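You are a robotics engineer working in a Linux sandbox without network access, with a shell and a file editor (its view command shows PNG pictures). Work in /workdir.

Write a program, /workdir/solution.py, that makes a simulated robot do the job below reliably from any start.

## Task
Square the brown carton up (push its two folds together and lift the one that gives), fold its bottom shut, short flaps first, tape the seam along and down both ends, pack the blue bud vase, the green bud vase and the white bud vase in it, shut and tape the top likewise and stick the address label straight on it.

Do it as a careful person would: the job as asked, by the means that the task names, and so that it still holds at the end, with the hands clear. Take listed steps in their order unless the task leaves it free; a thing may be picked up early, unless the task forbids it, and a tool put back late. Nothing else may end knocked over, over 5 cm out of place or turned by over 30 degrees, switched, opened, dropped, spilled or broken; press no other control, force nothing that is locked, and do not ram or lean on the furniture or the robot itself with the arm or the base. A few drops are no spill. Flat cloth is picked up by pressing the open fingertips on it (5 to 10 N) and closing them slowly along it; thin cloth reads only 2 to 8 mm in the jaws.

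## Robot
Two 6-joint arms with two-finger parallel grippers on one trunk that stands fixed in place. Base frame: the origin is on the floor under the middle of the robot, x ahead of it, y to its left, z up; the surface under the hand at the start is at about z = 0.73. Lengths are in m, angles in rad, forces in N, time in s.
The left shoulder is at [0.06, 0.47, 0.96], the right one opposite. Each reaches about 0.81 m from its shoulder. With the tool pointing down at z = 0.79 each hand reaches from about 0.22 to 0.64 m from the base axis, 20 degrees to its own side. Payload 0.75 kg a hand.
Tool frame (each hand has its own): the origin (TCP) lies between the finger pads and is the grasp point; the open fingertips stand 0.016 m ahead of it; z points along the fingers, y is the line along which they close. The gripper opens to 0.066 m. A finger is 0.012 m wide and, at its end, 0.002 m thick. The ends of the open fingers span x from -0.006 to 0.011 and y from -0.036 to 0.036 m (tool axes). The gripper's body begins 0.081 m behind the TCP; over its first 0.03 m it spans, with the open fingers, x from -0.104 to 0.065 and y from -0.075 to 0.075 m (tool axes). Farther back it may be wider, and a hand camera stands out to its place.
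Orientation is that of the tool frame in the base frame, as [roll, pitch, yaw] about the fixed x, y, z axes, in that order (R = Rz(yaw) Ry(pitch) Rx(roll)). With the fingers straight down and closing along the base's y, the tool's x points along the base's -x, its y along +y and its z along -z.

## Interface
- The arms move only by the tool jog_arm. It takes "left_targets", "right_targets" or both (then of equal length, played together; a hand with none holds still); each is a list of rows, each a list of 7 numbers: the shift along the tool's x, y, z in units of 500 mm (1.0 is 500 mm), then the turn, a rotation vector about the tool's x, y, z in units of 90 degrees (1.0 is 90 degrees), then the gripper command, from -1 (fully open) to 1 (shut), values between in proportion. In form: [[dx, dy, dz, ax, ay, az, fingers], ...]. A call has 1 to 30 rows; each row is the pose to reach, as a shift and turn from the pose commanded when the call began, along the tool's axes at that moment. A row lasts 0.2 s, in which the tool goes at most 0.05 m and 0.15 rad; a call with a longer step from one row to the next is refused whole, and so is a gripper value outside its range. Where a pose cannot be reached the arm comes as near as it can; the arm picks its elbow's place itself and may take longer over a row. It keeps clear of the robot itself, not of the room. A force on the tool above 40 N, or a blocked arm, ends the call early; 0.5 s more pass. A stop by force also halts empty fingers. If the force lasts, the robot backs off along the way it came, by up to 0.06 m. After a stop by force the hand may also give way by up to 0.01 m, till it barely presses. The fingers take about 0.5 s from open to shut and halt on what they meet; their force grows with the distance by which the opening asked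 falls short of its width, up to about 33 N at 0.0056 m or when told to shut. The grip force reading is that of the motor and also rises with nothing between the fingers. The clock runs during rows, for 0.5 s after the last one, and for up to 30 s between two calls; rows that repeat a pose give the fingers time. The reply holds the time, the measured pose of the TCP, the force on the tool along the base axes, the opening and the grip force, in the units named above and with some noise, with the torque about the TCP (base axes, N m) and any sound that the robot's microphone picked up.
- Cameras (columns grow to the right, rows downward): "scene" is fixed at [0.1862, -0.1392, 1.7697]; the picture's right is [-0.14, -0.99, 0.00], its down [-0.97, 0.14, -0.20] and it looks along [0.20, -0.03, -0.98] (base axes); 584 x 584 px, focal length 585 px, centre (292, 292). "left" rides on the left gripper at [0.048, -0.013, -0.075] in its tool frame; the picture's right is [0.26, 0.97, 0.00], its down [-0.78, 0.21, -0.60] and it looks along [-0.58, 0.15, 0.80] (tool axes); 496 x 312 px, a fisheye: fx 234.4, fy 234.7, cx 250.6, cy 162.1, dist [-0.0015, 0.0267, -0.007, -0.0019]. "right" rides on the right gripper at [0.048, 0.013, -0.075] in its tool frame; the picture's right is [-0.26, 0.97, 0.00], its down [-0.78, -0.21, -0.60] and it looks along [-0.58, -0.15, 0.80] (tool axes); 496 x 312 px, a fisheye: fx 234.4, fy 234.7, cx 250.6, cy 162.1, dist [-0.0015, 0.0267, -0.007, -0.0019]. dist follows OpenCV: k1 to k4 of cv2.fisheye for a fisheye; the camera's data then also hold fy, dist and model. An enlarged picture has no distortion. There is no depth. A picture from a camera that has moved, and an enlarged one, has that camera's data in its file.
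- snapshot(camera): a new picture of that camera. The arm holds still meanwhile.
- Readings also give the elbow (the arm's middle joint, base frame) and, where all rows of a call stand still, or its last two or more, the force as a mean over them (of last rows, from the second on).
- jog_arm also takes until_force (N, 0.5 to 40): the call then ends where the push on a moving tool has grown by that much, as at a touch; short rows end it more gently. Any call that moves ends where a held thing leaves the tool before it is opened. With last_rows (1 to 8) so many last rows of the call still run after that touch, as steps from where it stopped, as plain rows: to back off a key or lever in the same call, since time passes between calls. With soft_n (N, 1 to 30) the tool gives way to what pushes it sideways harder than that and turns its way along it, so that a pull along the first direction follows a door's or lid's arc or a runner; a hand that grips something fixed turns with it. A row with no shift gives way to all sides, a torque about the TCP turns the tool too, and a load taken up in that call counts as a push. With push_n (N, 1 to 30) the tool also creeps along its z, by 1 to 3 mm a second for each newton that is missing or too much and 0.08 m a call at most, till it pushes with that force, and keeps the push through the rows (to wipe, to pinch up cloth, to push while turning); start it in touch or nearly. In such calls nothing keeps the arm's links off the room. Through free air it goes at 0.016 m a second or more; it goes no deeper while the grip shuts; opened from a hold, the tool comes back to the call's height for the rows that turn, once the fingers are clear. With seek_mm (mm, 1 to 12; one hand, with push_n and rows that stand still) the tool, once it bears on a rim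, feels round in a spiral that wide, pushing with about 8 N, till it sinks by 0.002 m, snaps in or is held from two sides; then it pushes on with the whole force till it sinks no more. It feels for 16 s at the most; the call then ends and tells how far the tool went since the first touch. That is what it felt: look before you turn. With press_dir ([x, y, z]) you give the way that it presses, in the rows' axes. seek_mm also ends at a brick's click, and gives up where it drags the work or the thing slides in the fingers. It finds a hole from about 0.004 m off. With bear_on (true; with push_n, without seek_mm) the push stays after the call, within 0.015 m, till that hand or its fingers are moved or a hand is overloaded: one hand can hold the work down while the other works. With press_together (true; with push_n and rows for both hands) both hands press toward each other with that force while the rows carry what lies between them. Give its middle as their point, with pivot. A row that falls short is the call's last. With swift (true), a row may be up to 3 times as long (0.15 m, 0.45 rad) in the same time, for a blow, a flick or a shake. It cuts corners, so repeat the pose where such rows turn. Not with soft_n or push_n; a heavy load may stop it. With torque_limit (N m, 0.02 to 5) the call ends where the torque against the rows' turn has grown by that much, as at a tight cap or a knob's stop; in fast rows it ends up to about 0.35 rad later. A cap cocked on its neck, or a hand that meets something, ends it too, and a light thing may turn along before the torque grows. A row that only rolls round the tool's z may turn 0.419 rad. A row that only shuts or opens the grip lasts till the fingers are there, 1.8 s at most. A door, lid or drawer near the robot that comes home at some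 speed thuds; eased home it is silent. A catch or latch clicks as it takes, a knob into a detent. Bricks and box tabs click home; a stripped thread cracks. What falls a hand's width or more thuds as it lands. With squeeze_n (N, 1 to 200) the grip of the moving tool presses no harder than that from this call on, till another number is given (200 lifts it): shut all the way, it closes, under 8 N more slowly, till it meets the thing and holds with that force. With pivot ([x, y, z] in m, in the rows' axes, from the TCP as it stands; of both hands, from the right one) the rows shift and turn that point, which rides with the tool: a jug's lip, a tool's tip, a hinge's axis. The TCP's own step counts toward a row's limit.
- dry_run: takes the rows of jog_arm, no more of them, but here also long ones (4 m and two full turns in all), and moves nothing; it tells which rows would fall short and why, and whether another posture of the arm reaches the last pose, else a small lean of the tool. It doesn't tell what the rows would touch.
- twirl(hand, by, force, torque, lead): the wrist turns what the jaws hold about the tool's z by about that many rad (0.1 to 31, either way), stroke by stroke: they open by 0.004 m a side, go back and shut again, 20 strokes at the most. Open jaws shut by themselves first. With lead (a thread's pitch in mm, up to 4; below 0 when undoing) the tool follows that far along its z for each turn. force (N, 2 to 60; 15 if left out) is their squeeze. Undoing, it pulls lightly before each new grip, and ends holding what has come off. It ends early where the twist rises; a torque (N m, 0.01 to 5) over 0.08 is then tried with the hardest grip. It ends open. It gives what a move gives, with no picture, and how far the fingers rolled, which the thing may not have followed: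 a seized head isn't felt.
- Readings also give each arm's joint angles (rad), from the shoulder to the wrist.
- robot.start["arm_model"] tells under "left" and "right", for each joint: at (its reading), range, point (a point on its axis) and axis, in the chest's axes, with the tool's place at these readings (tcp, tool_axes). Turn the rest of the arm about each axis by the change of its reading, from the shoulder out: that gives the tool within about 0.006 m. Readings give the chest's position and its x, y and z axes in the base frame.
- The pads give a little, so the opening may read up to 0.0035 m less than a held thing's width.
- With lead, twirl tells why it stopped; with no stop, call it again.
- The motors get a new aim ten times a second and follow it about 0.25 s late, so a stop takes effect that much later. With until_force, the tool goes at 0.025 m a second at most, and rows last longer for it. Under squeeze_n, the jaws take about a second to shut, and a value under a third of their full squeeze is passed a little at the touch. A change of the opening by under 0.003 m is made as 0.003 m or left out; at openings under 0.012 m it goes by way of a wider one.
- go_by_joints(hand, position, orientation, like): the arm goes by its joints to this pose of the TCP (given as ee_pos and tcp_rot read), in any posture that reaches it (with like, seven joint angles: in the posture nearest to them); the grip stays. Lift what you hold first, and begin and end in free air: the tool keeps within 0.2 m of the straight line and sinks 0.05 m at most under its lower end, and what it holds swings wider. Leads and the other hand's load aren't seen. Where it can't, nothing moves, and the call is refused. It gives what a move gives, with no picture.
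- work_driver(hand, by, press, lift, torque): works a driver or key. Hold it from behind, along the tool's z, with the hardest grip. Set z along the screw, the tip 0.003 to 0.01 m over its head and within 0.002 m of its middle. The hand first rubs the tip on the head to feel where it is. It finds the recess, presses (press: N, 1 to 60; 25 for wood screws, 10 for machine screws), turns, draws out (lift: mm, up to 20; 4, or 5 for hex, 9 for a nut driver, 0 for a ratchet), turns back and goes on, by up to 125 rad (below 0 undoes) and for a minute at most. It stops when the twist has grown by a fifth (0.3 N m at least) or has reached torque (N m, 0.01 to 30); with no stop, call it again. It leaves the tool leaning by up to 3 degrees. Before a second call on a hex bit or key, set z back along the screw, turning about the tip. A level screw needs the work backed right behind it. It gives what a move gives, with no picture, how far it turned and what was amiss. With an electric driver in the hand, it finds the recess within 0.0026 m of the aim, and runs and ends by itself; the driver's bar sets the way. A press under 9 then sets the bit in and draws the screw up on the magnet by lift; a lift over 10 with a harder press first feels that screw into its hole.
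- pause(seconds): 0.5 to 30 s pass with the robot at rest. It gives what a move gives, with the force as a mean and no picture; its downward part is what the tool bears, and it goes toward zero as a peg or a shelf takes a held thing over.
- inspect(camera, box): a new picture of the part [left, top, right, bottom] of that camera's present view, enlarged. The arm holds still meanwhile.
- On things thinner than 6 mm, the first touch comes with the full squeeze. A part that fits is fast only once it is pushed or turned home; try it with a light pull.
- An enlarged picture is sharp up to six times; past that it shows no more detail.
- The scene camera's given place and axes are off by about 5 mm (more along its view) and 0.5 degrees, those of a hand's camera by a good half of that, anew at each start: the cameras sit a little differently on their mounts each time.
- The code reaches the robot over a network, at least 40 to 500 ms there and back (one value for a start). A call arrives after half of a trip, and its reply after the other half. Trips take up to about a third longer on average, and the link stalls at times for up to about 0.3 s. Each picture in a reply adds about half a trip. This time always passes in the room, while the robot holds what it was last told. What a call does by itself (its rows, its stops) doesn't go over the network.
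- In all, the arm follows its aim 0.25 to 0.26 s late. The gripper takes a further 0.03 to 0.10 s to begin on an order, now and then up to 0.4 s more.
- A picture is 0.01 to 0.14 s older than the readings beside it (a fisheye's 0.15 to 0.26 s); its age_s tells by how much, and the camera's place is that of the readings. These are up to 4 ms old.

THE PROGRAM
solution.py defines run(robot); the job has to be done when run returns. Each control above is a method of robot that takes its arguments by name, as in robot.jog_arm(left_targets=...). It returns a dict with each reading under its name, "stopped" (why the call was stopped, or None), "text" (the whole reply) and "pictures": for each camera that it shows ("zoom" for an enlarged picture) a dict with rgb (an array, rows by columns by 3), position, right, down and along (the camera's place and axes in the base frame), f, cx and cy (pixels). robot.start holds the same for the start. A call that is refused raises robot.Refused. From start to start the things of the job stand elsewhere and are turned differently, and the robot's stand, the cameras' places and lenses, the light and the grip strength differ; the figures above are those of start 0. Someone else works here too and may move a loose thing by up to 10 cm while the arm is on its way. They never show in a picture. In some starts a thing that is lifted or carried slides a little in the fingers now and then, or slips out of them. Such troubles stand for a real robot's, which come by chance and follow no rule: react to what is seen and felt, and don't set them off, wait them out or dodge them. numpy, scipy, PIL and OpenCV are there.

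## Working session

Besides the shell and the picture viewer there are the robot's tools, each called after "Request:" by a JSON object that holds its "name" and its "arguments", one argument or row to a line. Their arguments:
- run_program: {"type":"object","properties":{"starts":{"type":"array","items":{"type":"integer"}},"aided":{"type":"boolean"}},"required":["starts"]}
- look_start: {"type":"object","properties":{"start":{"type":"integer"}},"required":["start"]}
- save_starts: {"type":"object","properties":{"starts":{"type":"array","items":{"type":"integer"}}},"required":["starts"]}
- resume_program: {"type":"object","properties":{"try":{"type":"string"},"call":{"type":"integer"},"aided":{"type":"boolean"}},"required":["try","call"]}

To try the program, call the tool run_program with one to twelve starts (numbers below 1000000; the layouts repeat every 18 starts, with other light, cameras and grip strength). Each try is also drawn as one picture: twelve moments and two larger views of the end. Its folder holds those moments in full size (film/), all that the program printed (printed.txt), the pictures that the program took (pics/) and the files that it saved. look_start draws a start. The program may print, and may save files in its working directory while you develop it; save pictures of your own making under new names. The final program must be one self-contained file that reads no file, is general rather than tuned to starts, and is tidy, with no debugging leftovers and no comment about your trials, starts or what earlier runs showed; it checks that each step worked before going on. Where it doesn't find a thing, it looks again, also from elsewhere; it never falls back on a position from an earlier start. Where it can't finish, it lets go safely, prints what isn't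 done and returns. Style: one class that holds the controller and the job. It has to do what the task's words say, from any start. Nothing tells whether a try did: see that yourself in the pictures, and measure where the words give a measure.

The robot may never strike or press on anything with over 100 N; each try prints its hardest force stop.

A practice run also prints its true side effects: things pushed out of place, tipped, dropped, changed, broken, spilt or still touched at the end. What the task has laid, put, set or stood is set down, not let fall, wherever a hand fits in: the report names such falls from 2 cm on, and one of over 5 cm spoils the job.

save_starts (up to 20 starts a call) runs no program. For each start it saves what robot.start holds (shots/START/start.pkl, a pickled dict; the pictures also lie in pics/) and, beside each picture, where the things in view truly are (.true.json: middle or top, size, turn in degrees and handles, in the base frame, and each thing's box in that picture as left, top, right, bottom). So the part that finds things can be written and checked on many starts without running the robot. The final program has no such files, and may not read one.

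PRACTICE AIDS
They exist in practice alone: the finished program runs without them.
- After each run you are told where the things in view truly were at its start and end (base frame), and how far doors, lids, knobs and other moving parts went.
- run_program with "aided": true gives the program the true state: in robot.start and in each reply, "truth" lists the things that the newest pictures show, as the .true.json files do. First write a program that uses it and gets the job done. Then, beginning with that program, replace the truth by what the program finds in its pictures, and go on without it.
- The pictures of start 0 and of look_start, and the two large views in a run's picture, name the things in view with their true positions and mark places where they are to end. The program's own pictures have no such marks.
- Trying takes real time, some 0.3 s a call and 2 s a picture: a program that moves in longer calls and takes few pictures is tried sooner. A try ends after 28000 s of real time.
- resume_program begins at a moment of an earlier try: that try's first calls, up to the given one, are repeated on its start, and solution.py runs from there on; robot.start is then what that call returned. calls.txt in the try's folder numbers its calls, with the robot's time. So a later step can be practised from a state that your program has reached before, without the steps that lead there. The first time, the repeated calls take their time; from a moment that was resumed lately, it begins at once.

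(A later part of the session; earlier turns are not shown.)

View /workdir/view/a.png

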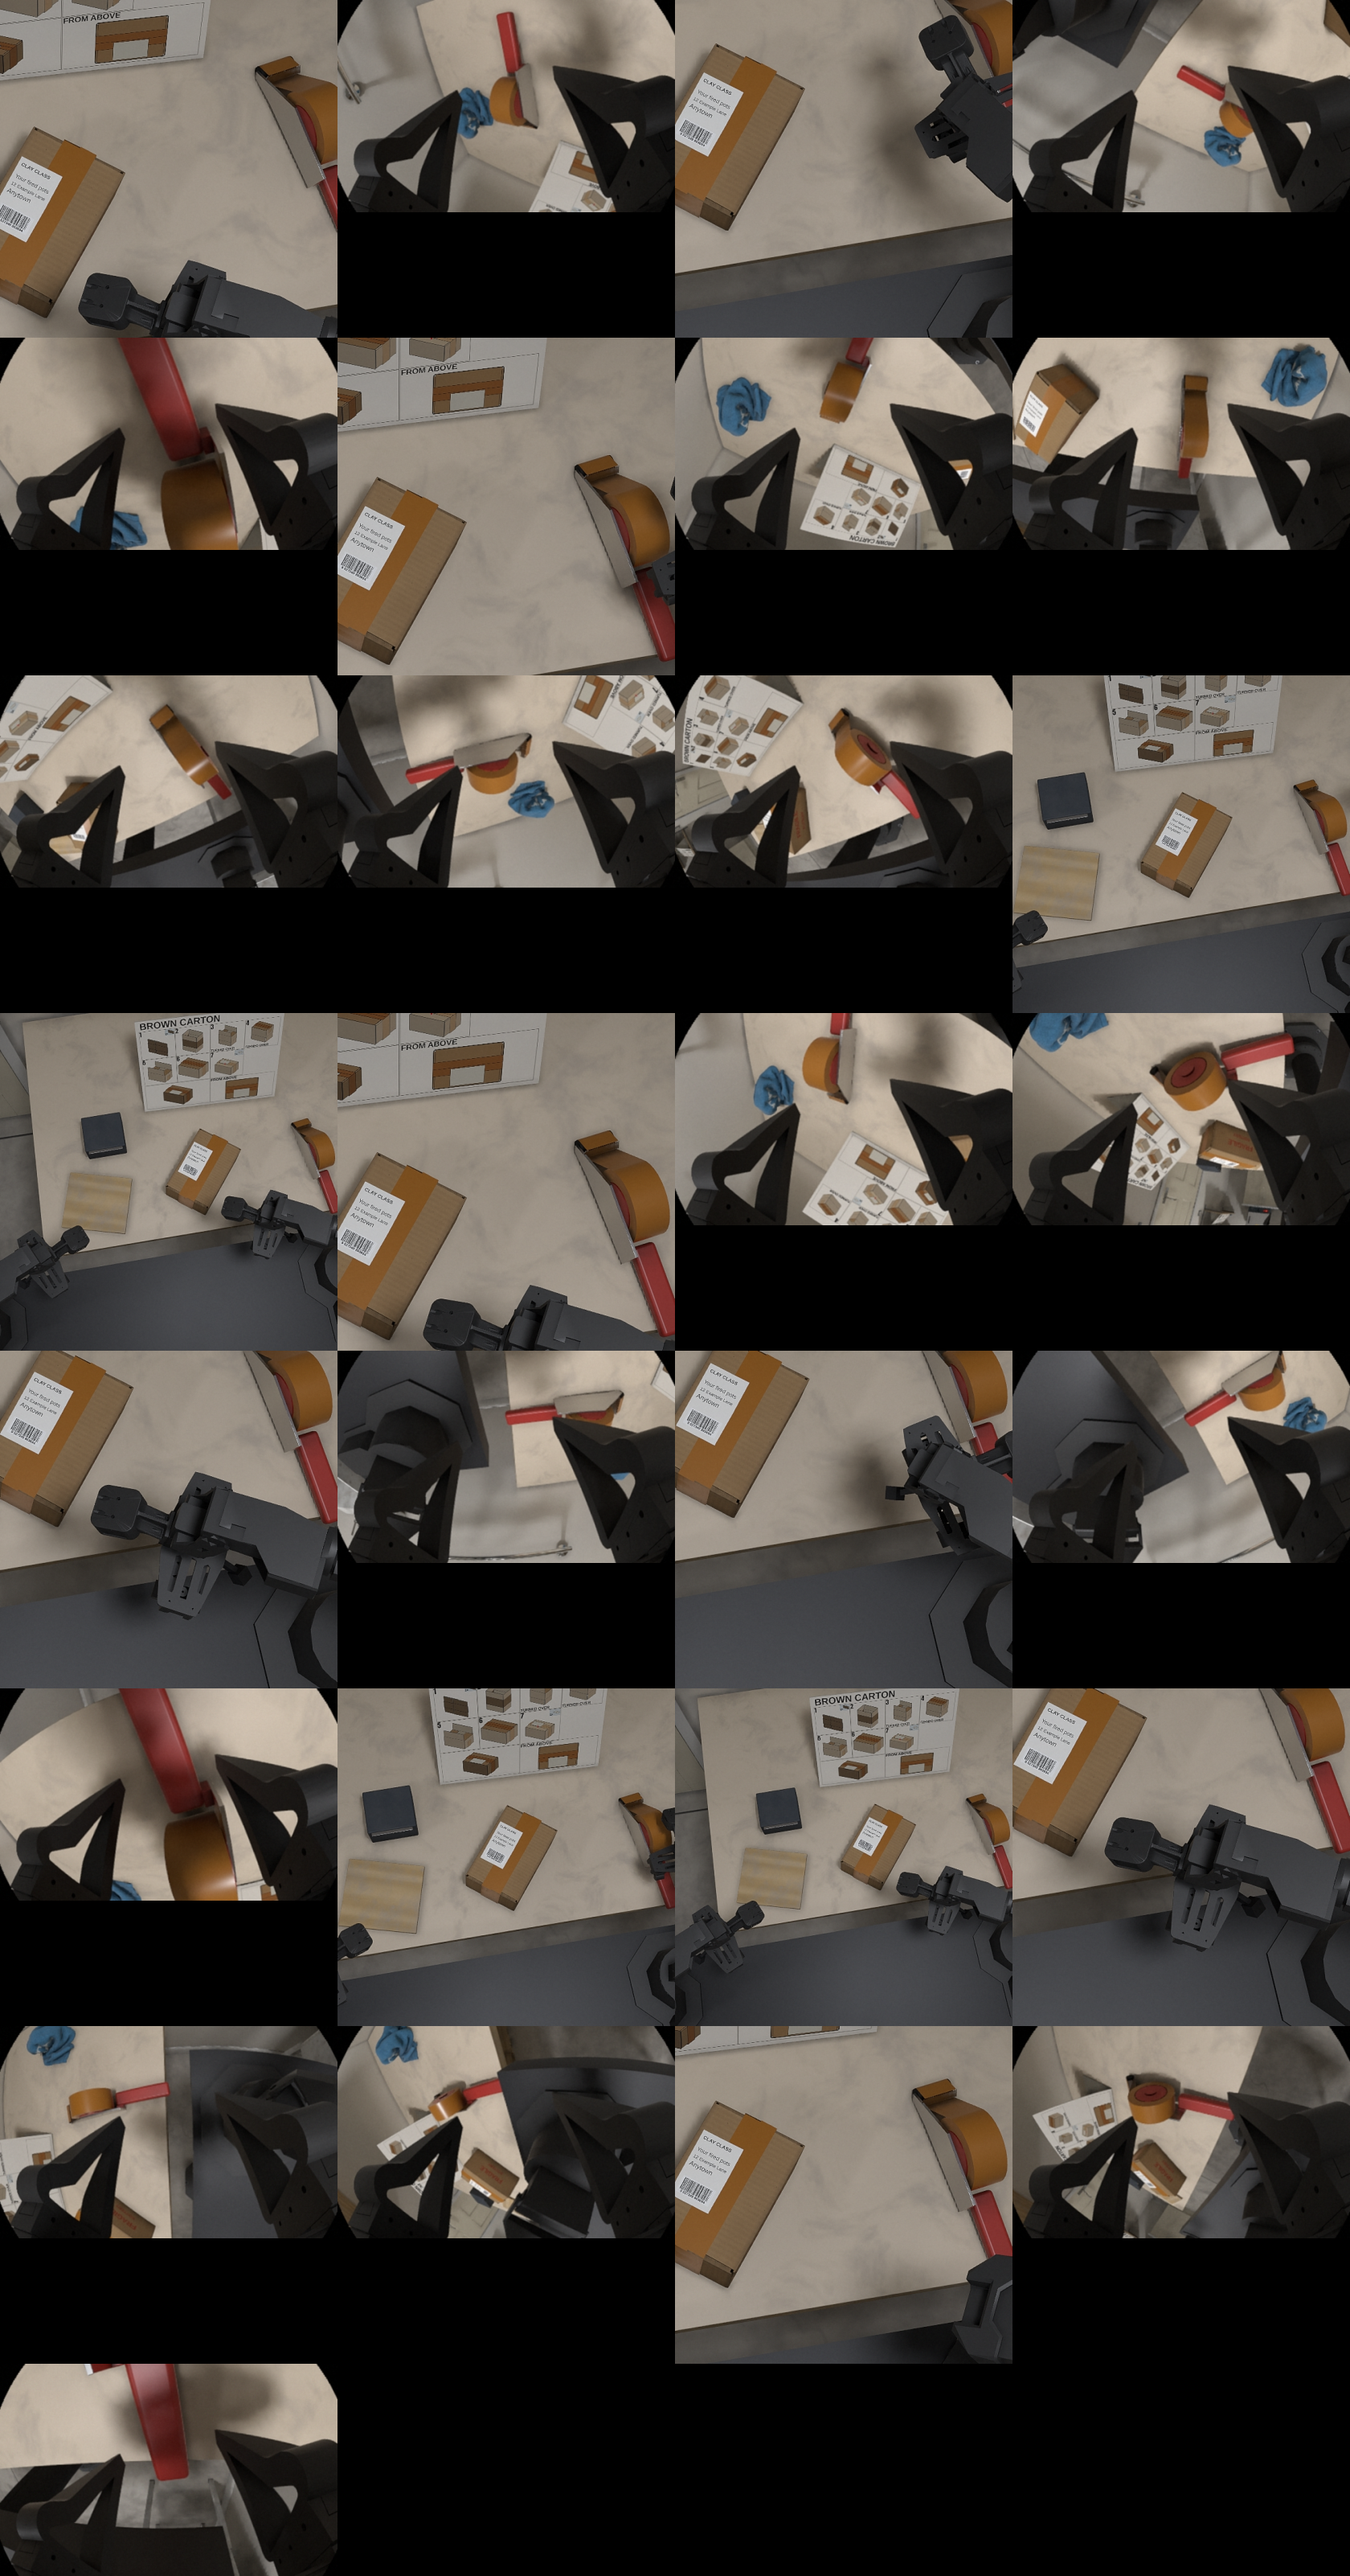

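```bash
cd /workdir/src; grep -n "GUN_\|def on_handle\|def hanging_way\|def laying_way" 5_moves.py; sed -n '/^def on_handle/,/^def gun_at/p' 5_moves.py | head -70; sed -n 1,150p 3_vision.py
```

```text
275:GUN_GRASP, GUN_OPENING = pose([-0.185, 0.0335, -0.009], tool(0, 51, 180)), 0.053
276:GUN_POINTS = np.vstack([drum(GUN_HUB, (0.055, -0.028), (0.055, 0.028))[::2],
293:def on_handle(degrees, roll):
298:def hanging_way(place, flipped, pitch, roll):
305:def laying_way(place, roll):
313:def far_elbow(frame, degrees, grasp=GUN_GRASP):
def on_handle(degrees, roll):
    """The right hand on the end of the gun's handle. It points to the nose, from so far round on the red side."""
    return pose([-0.255, 0.0335, 0], tool(0, degrees, roll))


def hanging_way(place, flipped, pitch, roll):
    """That hand's poses down to a lying gun (three), and up till the gun hangs from it."""
    low, high = (gun_frame(place, flipped) @ on_handle(-each if flipped else each, roll) for each in (pitch, 90))
    return [raised(low, 0.1), raised(low, 0.04), raised(low, -0.005 if flipped else 0.003), raised(low, 0.12),
            above('right', high, 0.31)]


def laying_way(place, roll):
    """That hand's poses to stand the hanging gun on its nose and then to lower the handle round it."""
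    nose, handle = np.array([0.012, 0, -0.028]), [-0.274, 0.0335, 0.036]
    arc = [gun_frame(place) @ pose(nose + spin(1, up * DEG) @ handle, tool(0, 86 - 0.27 * up, roll))
           for up in range(84, -1, -7)]
    return [raised(arc[0], 0.04), *arc]


def far_elbow(frame, degrees, grasp=GUN_GRASP):
    """How far the elbow is bent with the gun at the far wall. A nearly stretched arm misreads forces."""
    return max((q[2] for q in postures('right', frame @ gun_at(-0.14, LEG_TOPS[0], degrees) @ grasp)), default=0.0)


TAPE_WAY = [gun_at(-0.135, 0.05, 100, 0.06), gun_at(-0.14, LEG_ENDS[0], 114), gun_at(-0.1, 0.014, 85),
            gun_at(-0.04, 0.014, 85), gun_at(0.02, 0.014, 83), gun_at(0.06, 0.014, 70), gun_at(0.1, 0.014, 55),
            gun_at(0.14, LEG_ENDS[0], 28)]
CARTON_ROOM = np.vstack([grid(np.linspace(-0.105, 0.105, 9), (-half, half), [height - LONG_H])
                         for half, height in ((0.086, 0.004), (0.088, 0.04), (0.1, 0.075))])
WORK_POSES = {'left': [[spreading('left', 18), spreading('left', -28)],
                       [folding_short('left', 0, 0.03), folding_short('left', 95)],
                       [folding_long('left', -10, 0.02), folding_long('left', 90), holding_down(TWO_TIPS, 0, 0),
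                        holding_aside(-0.028)],
                       [clamping('left', 0, 0.08, 0.03), clamping('left', 0, 0.02, 0.025), clamping('left', 0, 0.02)]],
              'right': [[folding_short('right', 0, 0.03), tucking(FAR, 0.07, -0.05), tucking(NEAR, 0.07, 0.035)],
                        [folding_long('right', -10, 0.02), folding_long('right', 90)],
                        [clamping('right', 0, 0.08, 0.03), clamping('right', 0, 0.02, 0.025),
                         clamping('right', 0, 0.02)]]}


def work_margins(site, blocks, edge):
    """Yields the margins (m) of the work on the standing carton at a site, with the table's edge at x = edge."""
    frames = [standing(site, upright) for upright in (True, False)]
    yield 0.03 - 0.03 * norm(site[:2] - WORK_SITE[:2]) - 0.005 * abs(site[2] - WORK_SITE[2])
    yield apply(frames[0], [HALF_L, HALF_W, 0])[0] - edge + 0.03
    yield 0.07 * (far_elbow(frames[1], 120) - 0.84)
    yield spare(apply(frames[0], CARTON_ROOM), blocks)
    for side in SIDES:
        for k, way in enumerate(WORK_POSES[side], 1):
            for frame in frames[:1] if k == len(WORK_POSES[side]) else frames:
                yield leeway(side, carry(frame, way), STRADDLE, blocks)


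def plan_work(blocks, edge):
    ranges = np.arange(0.37, 0.45, 0.015), np.arange(-0.26, -0.15, 0.015), np.arange(130, 165, 6) * DEG
    return best_site(ranges, WORK_SITE, lambda site: work_margins(site, blocks, edge))


# Vases. A vase's frame lies in its foot, x toward the heading of the hand that holds it.

NECK_OPENING = 0.046
VASE_POINTS = drum(0 * Z, (VASE_RADIUS, 0), (VASE_RADIUS, 0.03))[::2]
# Where the vases go: close round the middle, so that the short flaps can be bent down past them. With each: the hand's
# heading and pitches, for its camera to stay inside the flaps, and the side from which the vase is slid into place.
SLOTS = [((-0.021, 0.034), 90, (80, 72, 64), (0.004, -0.007)), ((-0.021, -0.034), -90, (80, 72, 64), (0.004, 0.004)),
         ((0.024, 0.002), -90, (89,), (0.014, 0))]


def on_neck(pitch, back=0.0):
# ---------------------------------------------------------------- pictures

def project(view, points):
    d = points - view['position']
    x, y, z = d @ view['right'], d @ view['down'], d @ view['along']
    if view.get('model') == 'fisheye':
        r = np.hypot(x, y) + 1e-12
        angle = np.arctan2(r, z)
        scale = angle * np.polyval([*view['dist'][::-1], 1], np.minimum(angle, 1.3) ** 2) / r
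    else:
        scale = 1 / np.maximum(z, 1e-3)
    return np.stack([view['cx'] + view['f'] * x * scale, view['cy'] + view.get('fy', view['f']) * y * scale], axis=-1)


def moved(view, T):
    """The view with its camera carried along by the motion T."""
    axes = {name: T[:3, :3] @ view[name] for name in ('right', 'down', 'along')}
    return dict(view, position=apply(T, view['position']), **axes)


def sample(image, pixels):
    """Values of a one-channel image at these pixels; NaN outside it."""
    flat = np.asarray(pixels, np.float32).reshape(-1, 2) - 0.5
    padded = np.resize(flat, (len(flat) // 1000 + 1, 1000, 2))
    values = cv2.remap(image, padded, None, cv2.INTER_LINEAR, borderMode=cv2.BORDER_CONSTANT, borderValue=np.nan)
    return values.ravel()[:len(flat)].reshape(np.shape(pixels)[:-1])


def colours_at(view, points):
    pixels = project(view, points)
    return np.stack([sample(view['rgb'][..., k].astype(np.float32), pixels) for k in range(3)], axis=1) + 4


def table_colour(view):
    """The colour that the bare table has in a camera, scaled to a mean of one; None where it shows too little of it."""
    colours = colours_at(view, grid(np.linspace(0.3, 0.6, 30), np.linspace(-0.7, 0.15, 70), [TABLE]))
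    colours = colours[np.isfinite(colours[:, 0]) & (colours.max(axis=1) < 255) & (colours.min(axis=1) > 60)]
    if len(colours) < 100:
        return None
    colours = colours[colours[:, 2] > 0.85 * np.percentile(colours[:, 2], 95)]
    return np.median(colours / colours.mean(axis=1, keepdims=True), axis=0)


def tint_maps(rgb, white):
    """For each colour of the job, how much of it each pixel has, from 0 to 1; NaN on the dark grey robot."""
    image = (cv2.GaussianBlur(rgb.astype(np.float32), (0, 0), 0.7) + 4) / white.astype(np.float32)
    r, g, b = np.log(image).transpose(2, 0, 1)
    light = image.mean(axis=2) / np.percentile(image.mean(axis=2), 92)
    grey = (light < 0.45) & (r - b < 0.13) & (np.abs(g - r) < 0.25) & (b - g < 0.35)
    robot = cv2.dilate(cv2.morphologyEx(grey.astype(np.uint8), cv2.MORPH_OPEN, np.ones((3, 3))), np.ones((5, 5))) > 0
    maps = {'brown': (r - b) / 0.34, 'wood': (r - b) / 0.17, 'red': (r - g - 0.45) / 0.45,
            'blue': (b - r - 0.15) / 0.5, 'green': np.minimum(g - r - 0.08, g - b + 0.15) / 0.25}
    maps = {name: np.where(robot & (name in ('brown', 'wood')), np.nan, np.clip(value, 0, 1)).astype(np.float32)
            for name, value in maps.items()}
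    maps['wood'] -= np.clip((r - b - 0.24) / 0.08, 0, 1)
    plain = np.clip(1 - (np.abs(r - b + 0.1) - 0.12) / 0.22, 0, 1) * np.clip((0.25 - g + r) / 0.15, 0, 1)
    maps['white'] = (plain * np.clip((light - 0.25) / 0.2, 0, 1)).astype(np.float32)
    maps['navy'] = (np.clip((b - r - 0.1) / 0.12, 0, 1) * np.clip((0.6 - light) / 0.2, 0, 1)).astype(np.float32)
    maps['paper'] = (plain * np.clip((light - 0.15) / 0.7, 0, 1)).astype(np.float32)
    return maps


def rim(view, solid):
    """Indices of a convex solid's corners along its outline in a view."""
    rays = solid - view['position']
    axis = unit(rays.mean(axis=0))
    across = unit(np.cross(axis, view['down']))
    plane = rays @ np.array([across, np.cross(axis, across)]).T / np.maximum(rays @ axis, 1e-3)[:, None]
    return cv2.convexHull((1000 * plane).astype(np.float32), returnPoints=False).ravel()


def outline(view, solids, spacing):
    """Spots on the joint outline of solids: weights on their corners, pixels and outward normals."""
    corners, first = np.vstack(solids), 0
    cover = np.zeros((2 * view['rgb'].shape[0], 2 * view['rgb'].shape[1]), np.uint8)
    weights, pixels, normals = [], [], []
    for solid in solids:
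        ring = rim(view, solid) + first
        ends, first = np.roll(ring, -1), first + len(solid)
        lengths = norm(corners[ends] - corners[ring])
        counts = np.ceil(lengths / spacing).astype(int)
        edge = np.repeat(np.arange(len(ring)), counts)
        part = np.concatenate([(np.arange(n) + 0.5) / n for n in counts])
        spots = np.zeros((len(edge), len(corners)))
        spots[np.arange(len(edge)), ring[edge]], spots[np.arange(len(edge)), ends[edge]] = 1 - part, part
        at = project(view, spots @ corners)
        tangent = unit(project(view, spots @ corners + 0.01 * (corners[ends] - corners[ring])[edge]) - at)
        normal = tangent[:, ::-1] * [1, -1]
        normal *= np.sign(np.sum((at - at.mean(axis=0)) * normal))
        hull = cv2.convexHull(np.clip(2 * np.vstack([at, project(view, corners[ring])]), -4e3, 4e3).astype(np.int32))
        cv2.fillConvexPoly(cover, hull, 1)
        long = lengths[edge] > min(0.005, lengths.max() / 2)
        weights, pixels, normals = weights + [spots[long]], pixels + [at[long]], normals + [normal[long]]
    weights, pixels, normals = np.vstack(weights), np.vstack(pixels), np.vstack(normals)
    cover = cover.astype(np.float32)
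    bare = (sample(cover, 2 * (pixels + 1.5 * normals)) < 0.5) & (sample(cover, 2 * (pixels + 4 * normals)) < 0.5)
    return weights[bare], pixels[bare], normals[bare]


def find_edges(view, tint, solids, reach, spacing=0.008):
    """Where the tint really ends, within reach (m) of each outline spot; also how many spots are in view."""
    weights, pixels, normals = outline(view, solids, spacing)
    span = np.clip(reach * view['f'] / norm(np.vstack(solids).mean(axis=0) - view['position']), 2, 40)
    steps = np.arange(-span, span + 0.1, 0.25)
    line = pixels[:, None] + steps[None, :, None] * normals[:, None]
    image, side = view['maps'][tint], 1.5 * normals[:, None]
    drop = sample(image, line - side) - sample(image, line + side)
    seen = np.isfinite(drop[:, len(steps) // 2])
    drop = np.nan_to_num(drop)
    best = (drop * (1 - 0.4 * np.abs(steps) / span)).argmax(axis=1)
    near = drop * (np.abs(steps - steps[best][:, None]) <= 2)
    peak = np.maximum(near - 0.6 * near.max(axis=1, keepdims=True), 0) + 1e-9
    found = pixels + (peak @ steps / peak.sum(axis=1))[:, None] * normals
    good = seen & (near.max(axis=1) > 0.3)
    return {'weights': weights[good], 'pixels': found[good], 'normals': normals[good], 'seen': int(seen.sum())}


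def edge_errors(view, corners, edges):
    """How far (mm) the outline lies from the edges found."""
    points = edges['weights'] @ corners
    pixels = np.sum((project(view, points) - edges['pixels']) * edges['normals'], axis=1)
    return pixels * norm(points - view['position']) * 1000 / view['f']


def softened(errors):
    """Errors, given in units of a tolerance, so that those far beyond it count for little in a fit."""
    return np.sign(errors) * np.sqrt(np.log1p(errors ** 2))


def refine(views, tint, shape, guess, spread, reaches=(0.012, 0.006, 0.003)):
    """Fits a shape's numbers to its outline in views. Gives them, and the share and count of spots that fit."""
    guess, spread = np.asarray(guess, float), np.asarray(spread, float)
    p = guess
    for reach in reaches:
        edges = [find_edges(view, tint, shape(p), reach) for view in views]

        def errors(numbers):
            corners = np.vstack(shape(numbers))
            return np.concatenate([edge_errors(view, corners, found) for view, found in zip(views, edges)])

        def misfit(numbers):
            return np.concatenate([250 * reach * softened(errors(numbers) / (250 * reach)),
                                   3 * (numbers - guess) / spread])

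        p = least_squares(misfit, p, x_scale=spread, max_nfev=12).x
    hits = int(np.sum(np.abs(errors(p)) < 2))
    return p, hits / max(1, sum(found['seen'] for found in edges)), hits


def seek(views, tint, shape, guess, reach, turns, cell=0.004):
```

```bash
cd /workdir/src; cat t_util.py; cat dev.py; cat x/r2.py x/r3.py x/d1.py
```

```text
import sys,pickle,time,glob,json
sys.path.insert(0,'/workdir/dev')
from lay import things
sys.path.insert(0,'/workdir/src')
from lib import *
np.set_printoptions(precision=3,suppress=True,linewidth=200)
def prep(p,white=None):
    p=dict(p); 
    for k in('position','right','down','along'): p[k]=np.array(p[k])
    p['maps']=tint_maps(p['rgb'],table_colour(p) if white is None else white); return p
def draw(view,solids_list,crop=None):
    im=np.ascontiguousarray(view['rgb'][:,:,::-1])
    for solids in solids_list:
        for u in outline(view,solids,0.008)[1]: cv2.circle(im,(int(u[0]),int(u[1])),1,(255,0,255),-1)
    return im
def tile(ims,cols,w,out='/workdir/view/a.png'):
    ims=[cv2.resize(i,(w,int(w*i.shape[0]/i.shape[1])),interpolation=cv2.INTER_AREA) for i in ims]; rows=[]
    for k in range(0,len(ims),cols):
        r=ims[k:k+cols]; h=max(i.shape[0] for i in r); row=np.zeros((h,w*cols,3),np.uint8)
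        for j,i in enumerate(r): row[:i.shape[0],j*w:(j+1)*w]=i
        rows.append(row)
    cv2.imwrite(out,np.vstack(rows))
STARTS=list(range(18))+list(range(1001,1021))
def shots(run):
    D=pickle.load(open(f'/workdir/runs/{run}/shots.pkl','rb')); out=[]
    for v in D['shots']:
        v=dict(v); v['maps']=tint_maps(v['rgb'],v['white']); v['raw']=v; out.append(corrected(v,D['errors']))
    return out,D
def state(path): return pickle.load(open(f'/workdir/runs/{path}.pkl','rb'))
def obst(d,without=()): return [b for n,bs in d['blocks'].items() if n not in without for b in bs]
def light(run):
    D=pickle.load(open(f'/workdir/runs/{run}/shots.pkl','rb'))
    if not D['shots']:
        with open(f'/workdir/runs/{run}/shots.stream','rb') as f:
            while f.peek(1): D['shots'].append(pickle.load(f))
    return [corrected(v,D['errors']) for v in D['shots']],D
def mapped(v): return dict(v,maps=tint_maps(v['rgb'],v['white']))


# ================================================================ development only
import pickle, time, traceback, builtins
LOG = open('log.txt', 'w', buffering=1)
def print(*a, loud=False):
    builtins.print(*a, file=LOG)
    if loud or globals().get('LOUD'): builtins.print(*a)
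np.set_printoptions(precision=3, suppress=True, linewidth=200)


def true_box(things):
    A, B = [], []
    side = {'left': (-0.10175, 0, 0.0445), 'right': (0.10175, 0, 0.0445), 'front': (0, 0.06675, 0.048), 'back': (0, -0.06675, 0.048)}
    for t in things:
        w = t['name'].split()
        if w[:2] != ['brown', 'carton'] or w[-1] == 'inside': continue
        x, y, h = side['front' if len(w) == 2 else w[2]]
        if w[-1] == 'flap': A.append([x, y, h if w[3] == 'top' else -h]); B.append(t['pivot'])
        else: A.append([x, y, 0]); B.append(t['centre'])
    if len(A) < 3: return None
    A, B = np.array(A), np.array(B); R = Rotation.align_vectors(B - B.mean(0), A - A.mean(0))[0].as_matrix()
    return pose(B.mean(0) - R @ A.mean(0), R)


def true_gun(things, guess):
    g = [t for t in things if t['name'] == 'red tape gun']
    if not g: return None
    g = g[0]
    def T(v): return pose(guess[:3, 3] + v[:3], Rotation.from_rotvec(v[3:]).as_matrix() @ guess[:3, :3])
    def f(v):
        G = T(v); x = G[:3, 0]
        r = [G[:3] @ [-0.1415, 0.051, 0, 1] - g['centre'], G[:3] @ [-0.2345, 0.0335, 0, 1] - g['handles'][0], [0.1 * (np.arccos(G[2, 2]) - g['tilt'] * DEG)], 0.002 * v[3:], [0.1 * (x[1] * np.cos(g['yaw'] * DEG) - x[0] * np.sin(g['yaw'] * DEG))]]
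        r.append([0.5 * (np.abs(G[2, :3]) @ [0.307, 0.125, 0.058] - g['foot_top_z'][1] + g['foot_top_z'][0])])
        return np.concatenate(r)
    return T(min((least_squares(f, np.r_[0, 0, 0, guess[:3, 1] * a]) for a in (0.01, 0.3, -0.3)), key=lambda r: r.cost).x)


class Spy:
    """Passes calls on to the robot and keeps the last reply, the truth and the time."""
    def __init__(self, robot):
        self.inner, self.start, self.Refused = robot, robot.start, robot.Refused
        self.things, self.known, self.time, self.calls, self.last = [], {}, 0, 0, robot.start
    def __getattr__(self, name):
        def call(**k):
            try: r = getattr(self.inner, name)(**k)
            except self.Refused as e:
                print('   refused', name, str(e)[:120]); raise
            self.calls += 1; self.time = r.get('time', self.time)
            if 'left_ee_pos' in r: self.last = r
            if r.get('truth'):
                self.things = r['truth']
                for t in r['truth']: self.known[t['name']] = t
            extra = [l[:150] for l in r['text'].split('\n') if l and ('reach' in l or not l.startswith(('left', 'right', 'time', 'chest', 'stops so far', 'heard: rip')))]
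            if extra and name in ('jog_arm', 'go_by_joints'): print('   >>', self.calls, extra)
            return r
        return call


class Dev(Packer):
    def __init__(self, robot, state=None):
        self.shots = []; self.tag = ''; self.log = []
        super().__init__(Spy(robot))
        if state:
            d = pickle.load(open('/workdir/runs/' + state + '.pkl', 'rb')); self.robot.calls = d.pop('calls'); self.robot.known = d.pop('known')
            d['order'] = {s: Order(*o) for s, o in d['order'].items()}
            d['load'] = {s: Load(*o) for s, o in d['load'].items()}
            self.__dict__.update(d); self.stands = d.get('stands', self.box is not None)
            if self.leads['left'][1, 1] > 0.011: self.leads = {side: np.zeros((2, 6)) for side in SIDES}
            if 'STOOD' in globals(): self.__dict__.update(STOOD)
    def developed(self, picture, camera):
        v = super().developed(picture, camera)
        with open('shots.stream', 'ab') as f: pickle.dump(dict({k: x for k, x in v.items() if k != 'maps'}, call=self.robot.calls, truth=self.robot.things, tag=self.tag, errors=self.errors.copy(), white=np.median(self.whites[camera], axis=0) if self.whites[camera] else np.ones(3), qs=dict(self.q)), f)
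        return v
    def play(self, orders, *a, **k):
        super().play(orders, *a, **k); self.jot(orders, 'jog')
    def send_by_joints(self, side, order):
        r = super().send_by_joints(side, order); self.jot([side], 'joints'); return r
    def jot(self, sides, how):
        r = self.robot.last
        self.log += [(s, how, self.q[s].copy(), tuple(self.order[s]), np.r_[r[s + '_force'], r[s + '_wrist_torque']], self.tag, self.load[s].mass) for s in sides]
    def mark(self, name):
        self.wait(0.5)
        d = {k: v for k, v in self.__dict__.items() if k not in ('robot', 'shots', 'sightings', 'log') and not callable(v)}
        d['order'] = {s: tuple(o) for s, o in self.order.items()}; d['load'] = {s: tuple(o) for s, o in self.load.items()}; d['calls'] = self.robot.calls; d['known'] = self.robot.known
        d['sightings'] = [({k: x for k, x in v.items() if k not in ('maps', 'rgb')}, k, e) for v, k, e in self.sightings]
        pickle.dump(d, open(name + '.pkl', 'wb')); print('MARK', name, 'call', self.robot.calls, 't', self.robot.time)
    def note(self, *what): print('  ', *what)
    def attempt(self, name, step):
        self.tag = name; self.count = getattr(self, 'count', -1) + 1; self.mark('m%d' % self.count); print('STEP', self.count, name)
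        try: return super().attempt(name, step)
        finally:
            self.see('after'); self.vrep()
            if self.box is not None and 'label' in name: self.lab('label')
    def recover(self):
        print('TROUBLE', self.count, 'call', self.robot.calls, traceback.format_exc().strip().split('\n')[-1][-90:], loud=True); print(traceback.format_exc()[-900:]); self.rep(); self.see('trouble', half=0.4)
        print('  things', [(t['name'], t['centre'], t.get('tilt')) for t in self.robot.things if 'carton' not in t['name']])
        try: return super().recover()
        except Exception: print('IN RECOVER', traceback.format_exc()[-500:]); raise
    def save(self):
        pickle.dump(dict(shots=self.shots, errors=self.errors, known=self.robot.known, log=self.log), open('shots.pkl', 'wb'))
    def flaps(self):
        return ' '.join(''.join(w[0] for w in t['name'].split()[2:]) + '=%.1f' % t['now'] for t in sorted(self.robot.things, key=lambda t: t['name']) if 'now' in t)
    def grasp_from_truth(self):
        G0 = self.at('right') @ inverse(self.grasp); G = true_gun(self.robot.things, G0); B = true_box(self.robot.things)
        if G is None or B is None: return print('   gun unseen')
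        G = shifted(G, standing(self.box, self.upright)[:3, 3] - B[:3, 3]) if not hasattr(self, 'gauge') else shifted(G, self.gauge)
        D = inverse(G0) @ G
        print('    gun slip', np.round(rotation_vector(D[:3, :3]) / DEG, 1), np.round(D[:3, 3] * 1000), 'roller', apply(inverse(standing(self.box, self.upright)), G[:3, 3]) - LONG_H * Z, self.opening['right'], len(self.heard), self.heard[-1:])
        return G
    def lab(self, tag):
        self.zoom(standing(self.box, True)[:3, 3] + 0.05 * Z, 0.12); B = true_box(self.robot.things)
        for t in self.robot.things:
            if t['name'] == 'address label' and B is not None:
                B = B @ pose(0 * Z, spin(2, np.pi * (B[:3, 0] @ toward(self.box[2]) < 0)))
                print('   ', tag, np.round(1000 * (apply(inverse(B), t['centre']) - (LONG_H + CARD / 2) * Z), 1), 'yaw %.1f' % ((t['yaw'] - bearing(B[:3, 0]) / DEG) % 180 - 90), t['tilt'], t['foot_top_z'], 'box', B[:2, 3], round(bearing(B[:3, 0]) / DEG, 1))
    def vrep(self):
        B = true_box(self.robot.things)
        if B is not None and self.box is not None:
            if B[2, 2] < 0: return
            B = B @ pose(0 * Z, spin(2, np.pi * (B[:3, 0] @ toward(self.box[2]) < 0)))
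            print('    vases', *[(np.round(1000 * (apply(inverse(B), t['centre']) + (LONG_H - CARD / 2 - 0.035) * Z)).astype(int).tolist(), t['tilt']) for t in self.robot.things if t['name'] == 'bud vase'])
    def legs(self, views, frame, side):
        for view in views:
            v = self.true(view)[0]; d = np.arange(0.004, 0.06, 0.002); spots = grid([-SIGN[side] * (HALF_L + CARD)], [0], LONG_H - d)
            middle, *sides = (np.mean([np.log(colours_at(v, apply(frame, spots + (y + e) * Y))) @ [1, -1, 0] for e in np.linspace(-0.006, 0.006, 7)], axis=0) for y in (0.005, -0.04, 0.04))
            print('    leg', side, ''.join('#' if c > 0.035 else '.' for c in middle - np.maximum(*sides)), '(4mm + 2mm each)')
            yield view
    def rep(self, tag=''):
        r = self.robot.last
        print(' ', tag, *[f"{s[0]} {tip_of(self.at(s))} e{np.round((self.at(s) - self.goal(s))[:3, 3] * 1000).astype(int)} F{np.round(r[s + '_force']).astype(int)}" for s in SIDES])
    def see(self, tag='', at=(0.39, -0.2, 0.82), half=0.22):
        self.tag = tag; self.zoom(np.array(at), half); B = true_box(self.robot.things)
        print(f' [{self.robot.time:.0f}] {tag}:', self.flaps(), '' if B is None else f'box {B[:3, 3]} yaw {bearing(B[:3, 0]) / DEG:.1f} z {B[:3, 2].round(2)}')
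        return B


def run(robot):
    job = Dev(robot, globals().get('STATE'))
    t0 = time.time()
    try: experiment(job)
    except Exception: print(traceback.format_exc()[-600:], loud=True)
    finally: job.save(); print('end', job.robot.time, 'calls', job.robot.calls, 'real %.0f' % (time.time() - t0), 'step', getattr(job, 'count', None), 'MB', __import__('resource').getrusage(0).ru_maxrss // 1024, loud=True)


STATE='150_start4064/m1'
def experiment(J):
    global bending
    k=J.count; J.count-=1
    name,step=J.steps()[k]
    true_bending=bending
    def spoiled(degrees, gap=0.0):
        return true_bending(degrees, gap+0.035*(degrees>94 and not J.retrying))
    bending=spoiled
    print('done',J.attempt(name,step),loud=True)

STATE='150_start4068/m8'
def experiment(J):
    k=J.count; J.count-=1
    J.work(k)

def vases_truth(J):
    J.snapshot('scene')
    return [(np.round(t['centre'],3).tolist(), t['tilt'], t.get('yaw')) for t in J.robot.things if t['name']=='bud vase']
def drop(J, colour, side, end, part):
    (heading,pitch),m=best_hold(side,J.vases[colour],(80,72,64),J.obstacles([colour]))
    J.take_vase(side,colour,heading,pitch)
    now=J.goal(side); T=shifted(now, np.array(end)-(now@inverse(J.load[side].grasp))[:3,3])
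    way=between(now,T,10); k=int(part*10)
    orders=[J.order[side]]
    for q in follow(side,J.order[side].aim+J.offsets(side),way): orders.append(J.next_order(side,orders[-1],q-J.offsets(side),NO_PUSH))
    rows=[J.as_row(inverse(orders[0].sent)@o.sent, 0 if i<k else 0.03) for i,o in enumerate(orders[1:])]
    foot=(way[min(k+1,9)]@inverse(J.load[side].grasp))[:3,3]
    J.load[side]=NO_LOAD; J.grip[side]=0.03
    J.read(J.robot.jog_arm(**{side+'_targets':rows})); J.order[side]=orders[-1]; J.resume(); J.fallen=foot+0.03*Z
    J.wait(3); J.park()
    print('dropped',colour,foot,vases_truth(J),loud=True)
def experiment(J):
    J.attempt(*J.steps()[0]); J.park()
    print(vases_truth(J),loud=True)
    r=np.random.default_rng(int(J.tube[0]*1e5))
    for k,colour in enumerate(COLOURS):
        side=max(SIDES,key=lambda s:best_hold(s,J.vases[colour],(80,72,64),J.obstacles([colour]))[1])
        foot=J.vases[colour]
        end=[0.3+0.07*k, foot[1]+SIGN[side]*0.2, 0.99]
        try: drop(J,colour,side,end,r.uniform(0.35,0.8))
        except Trouble as e: print(e,loud=True)
```

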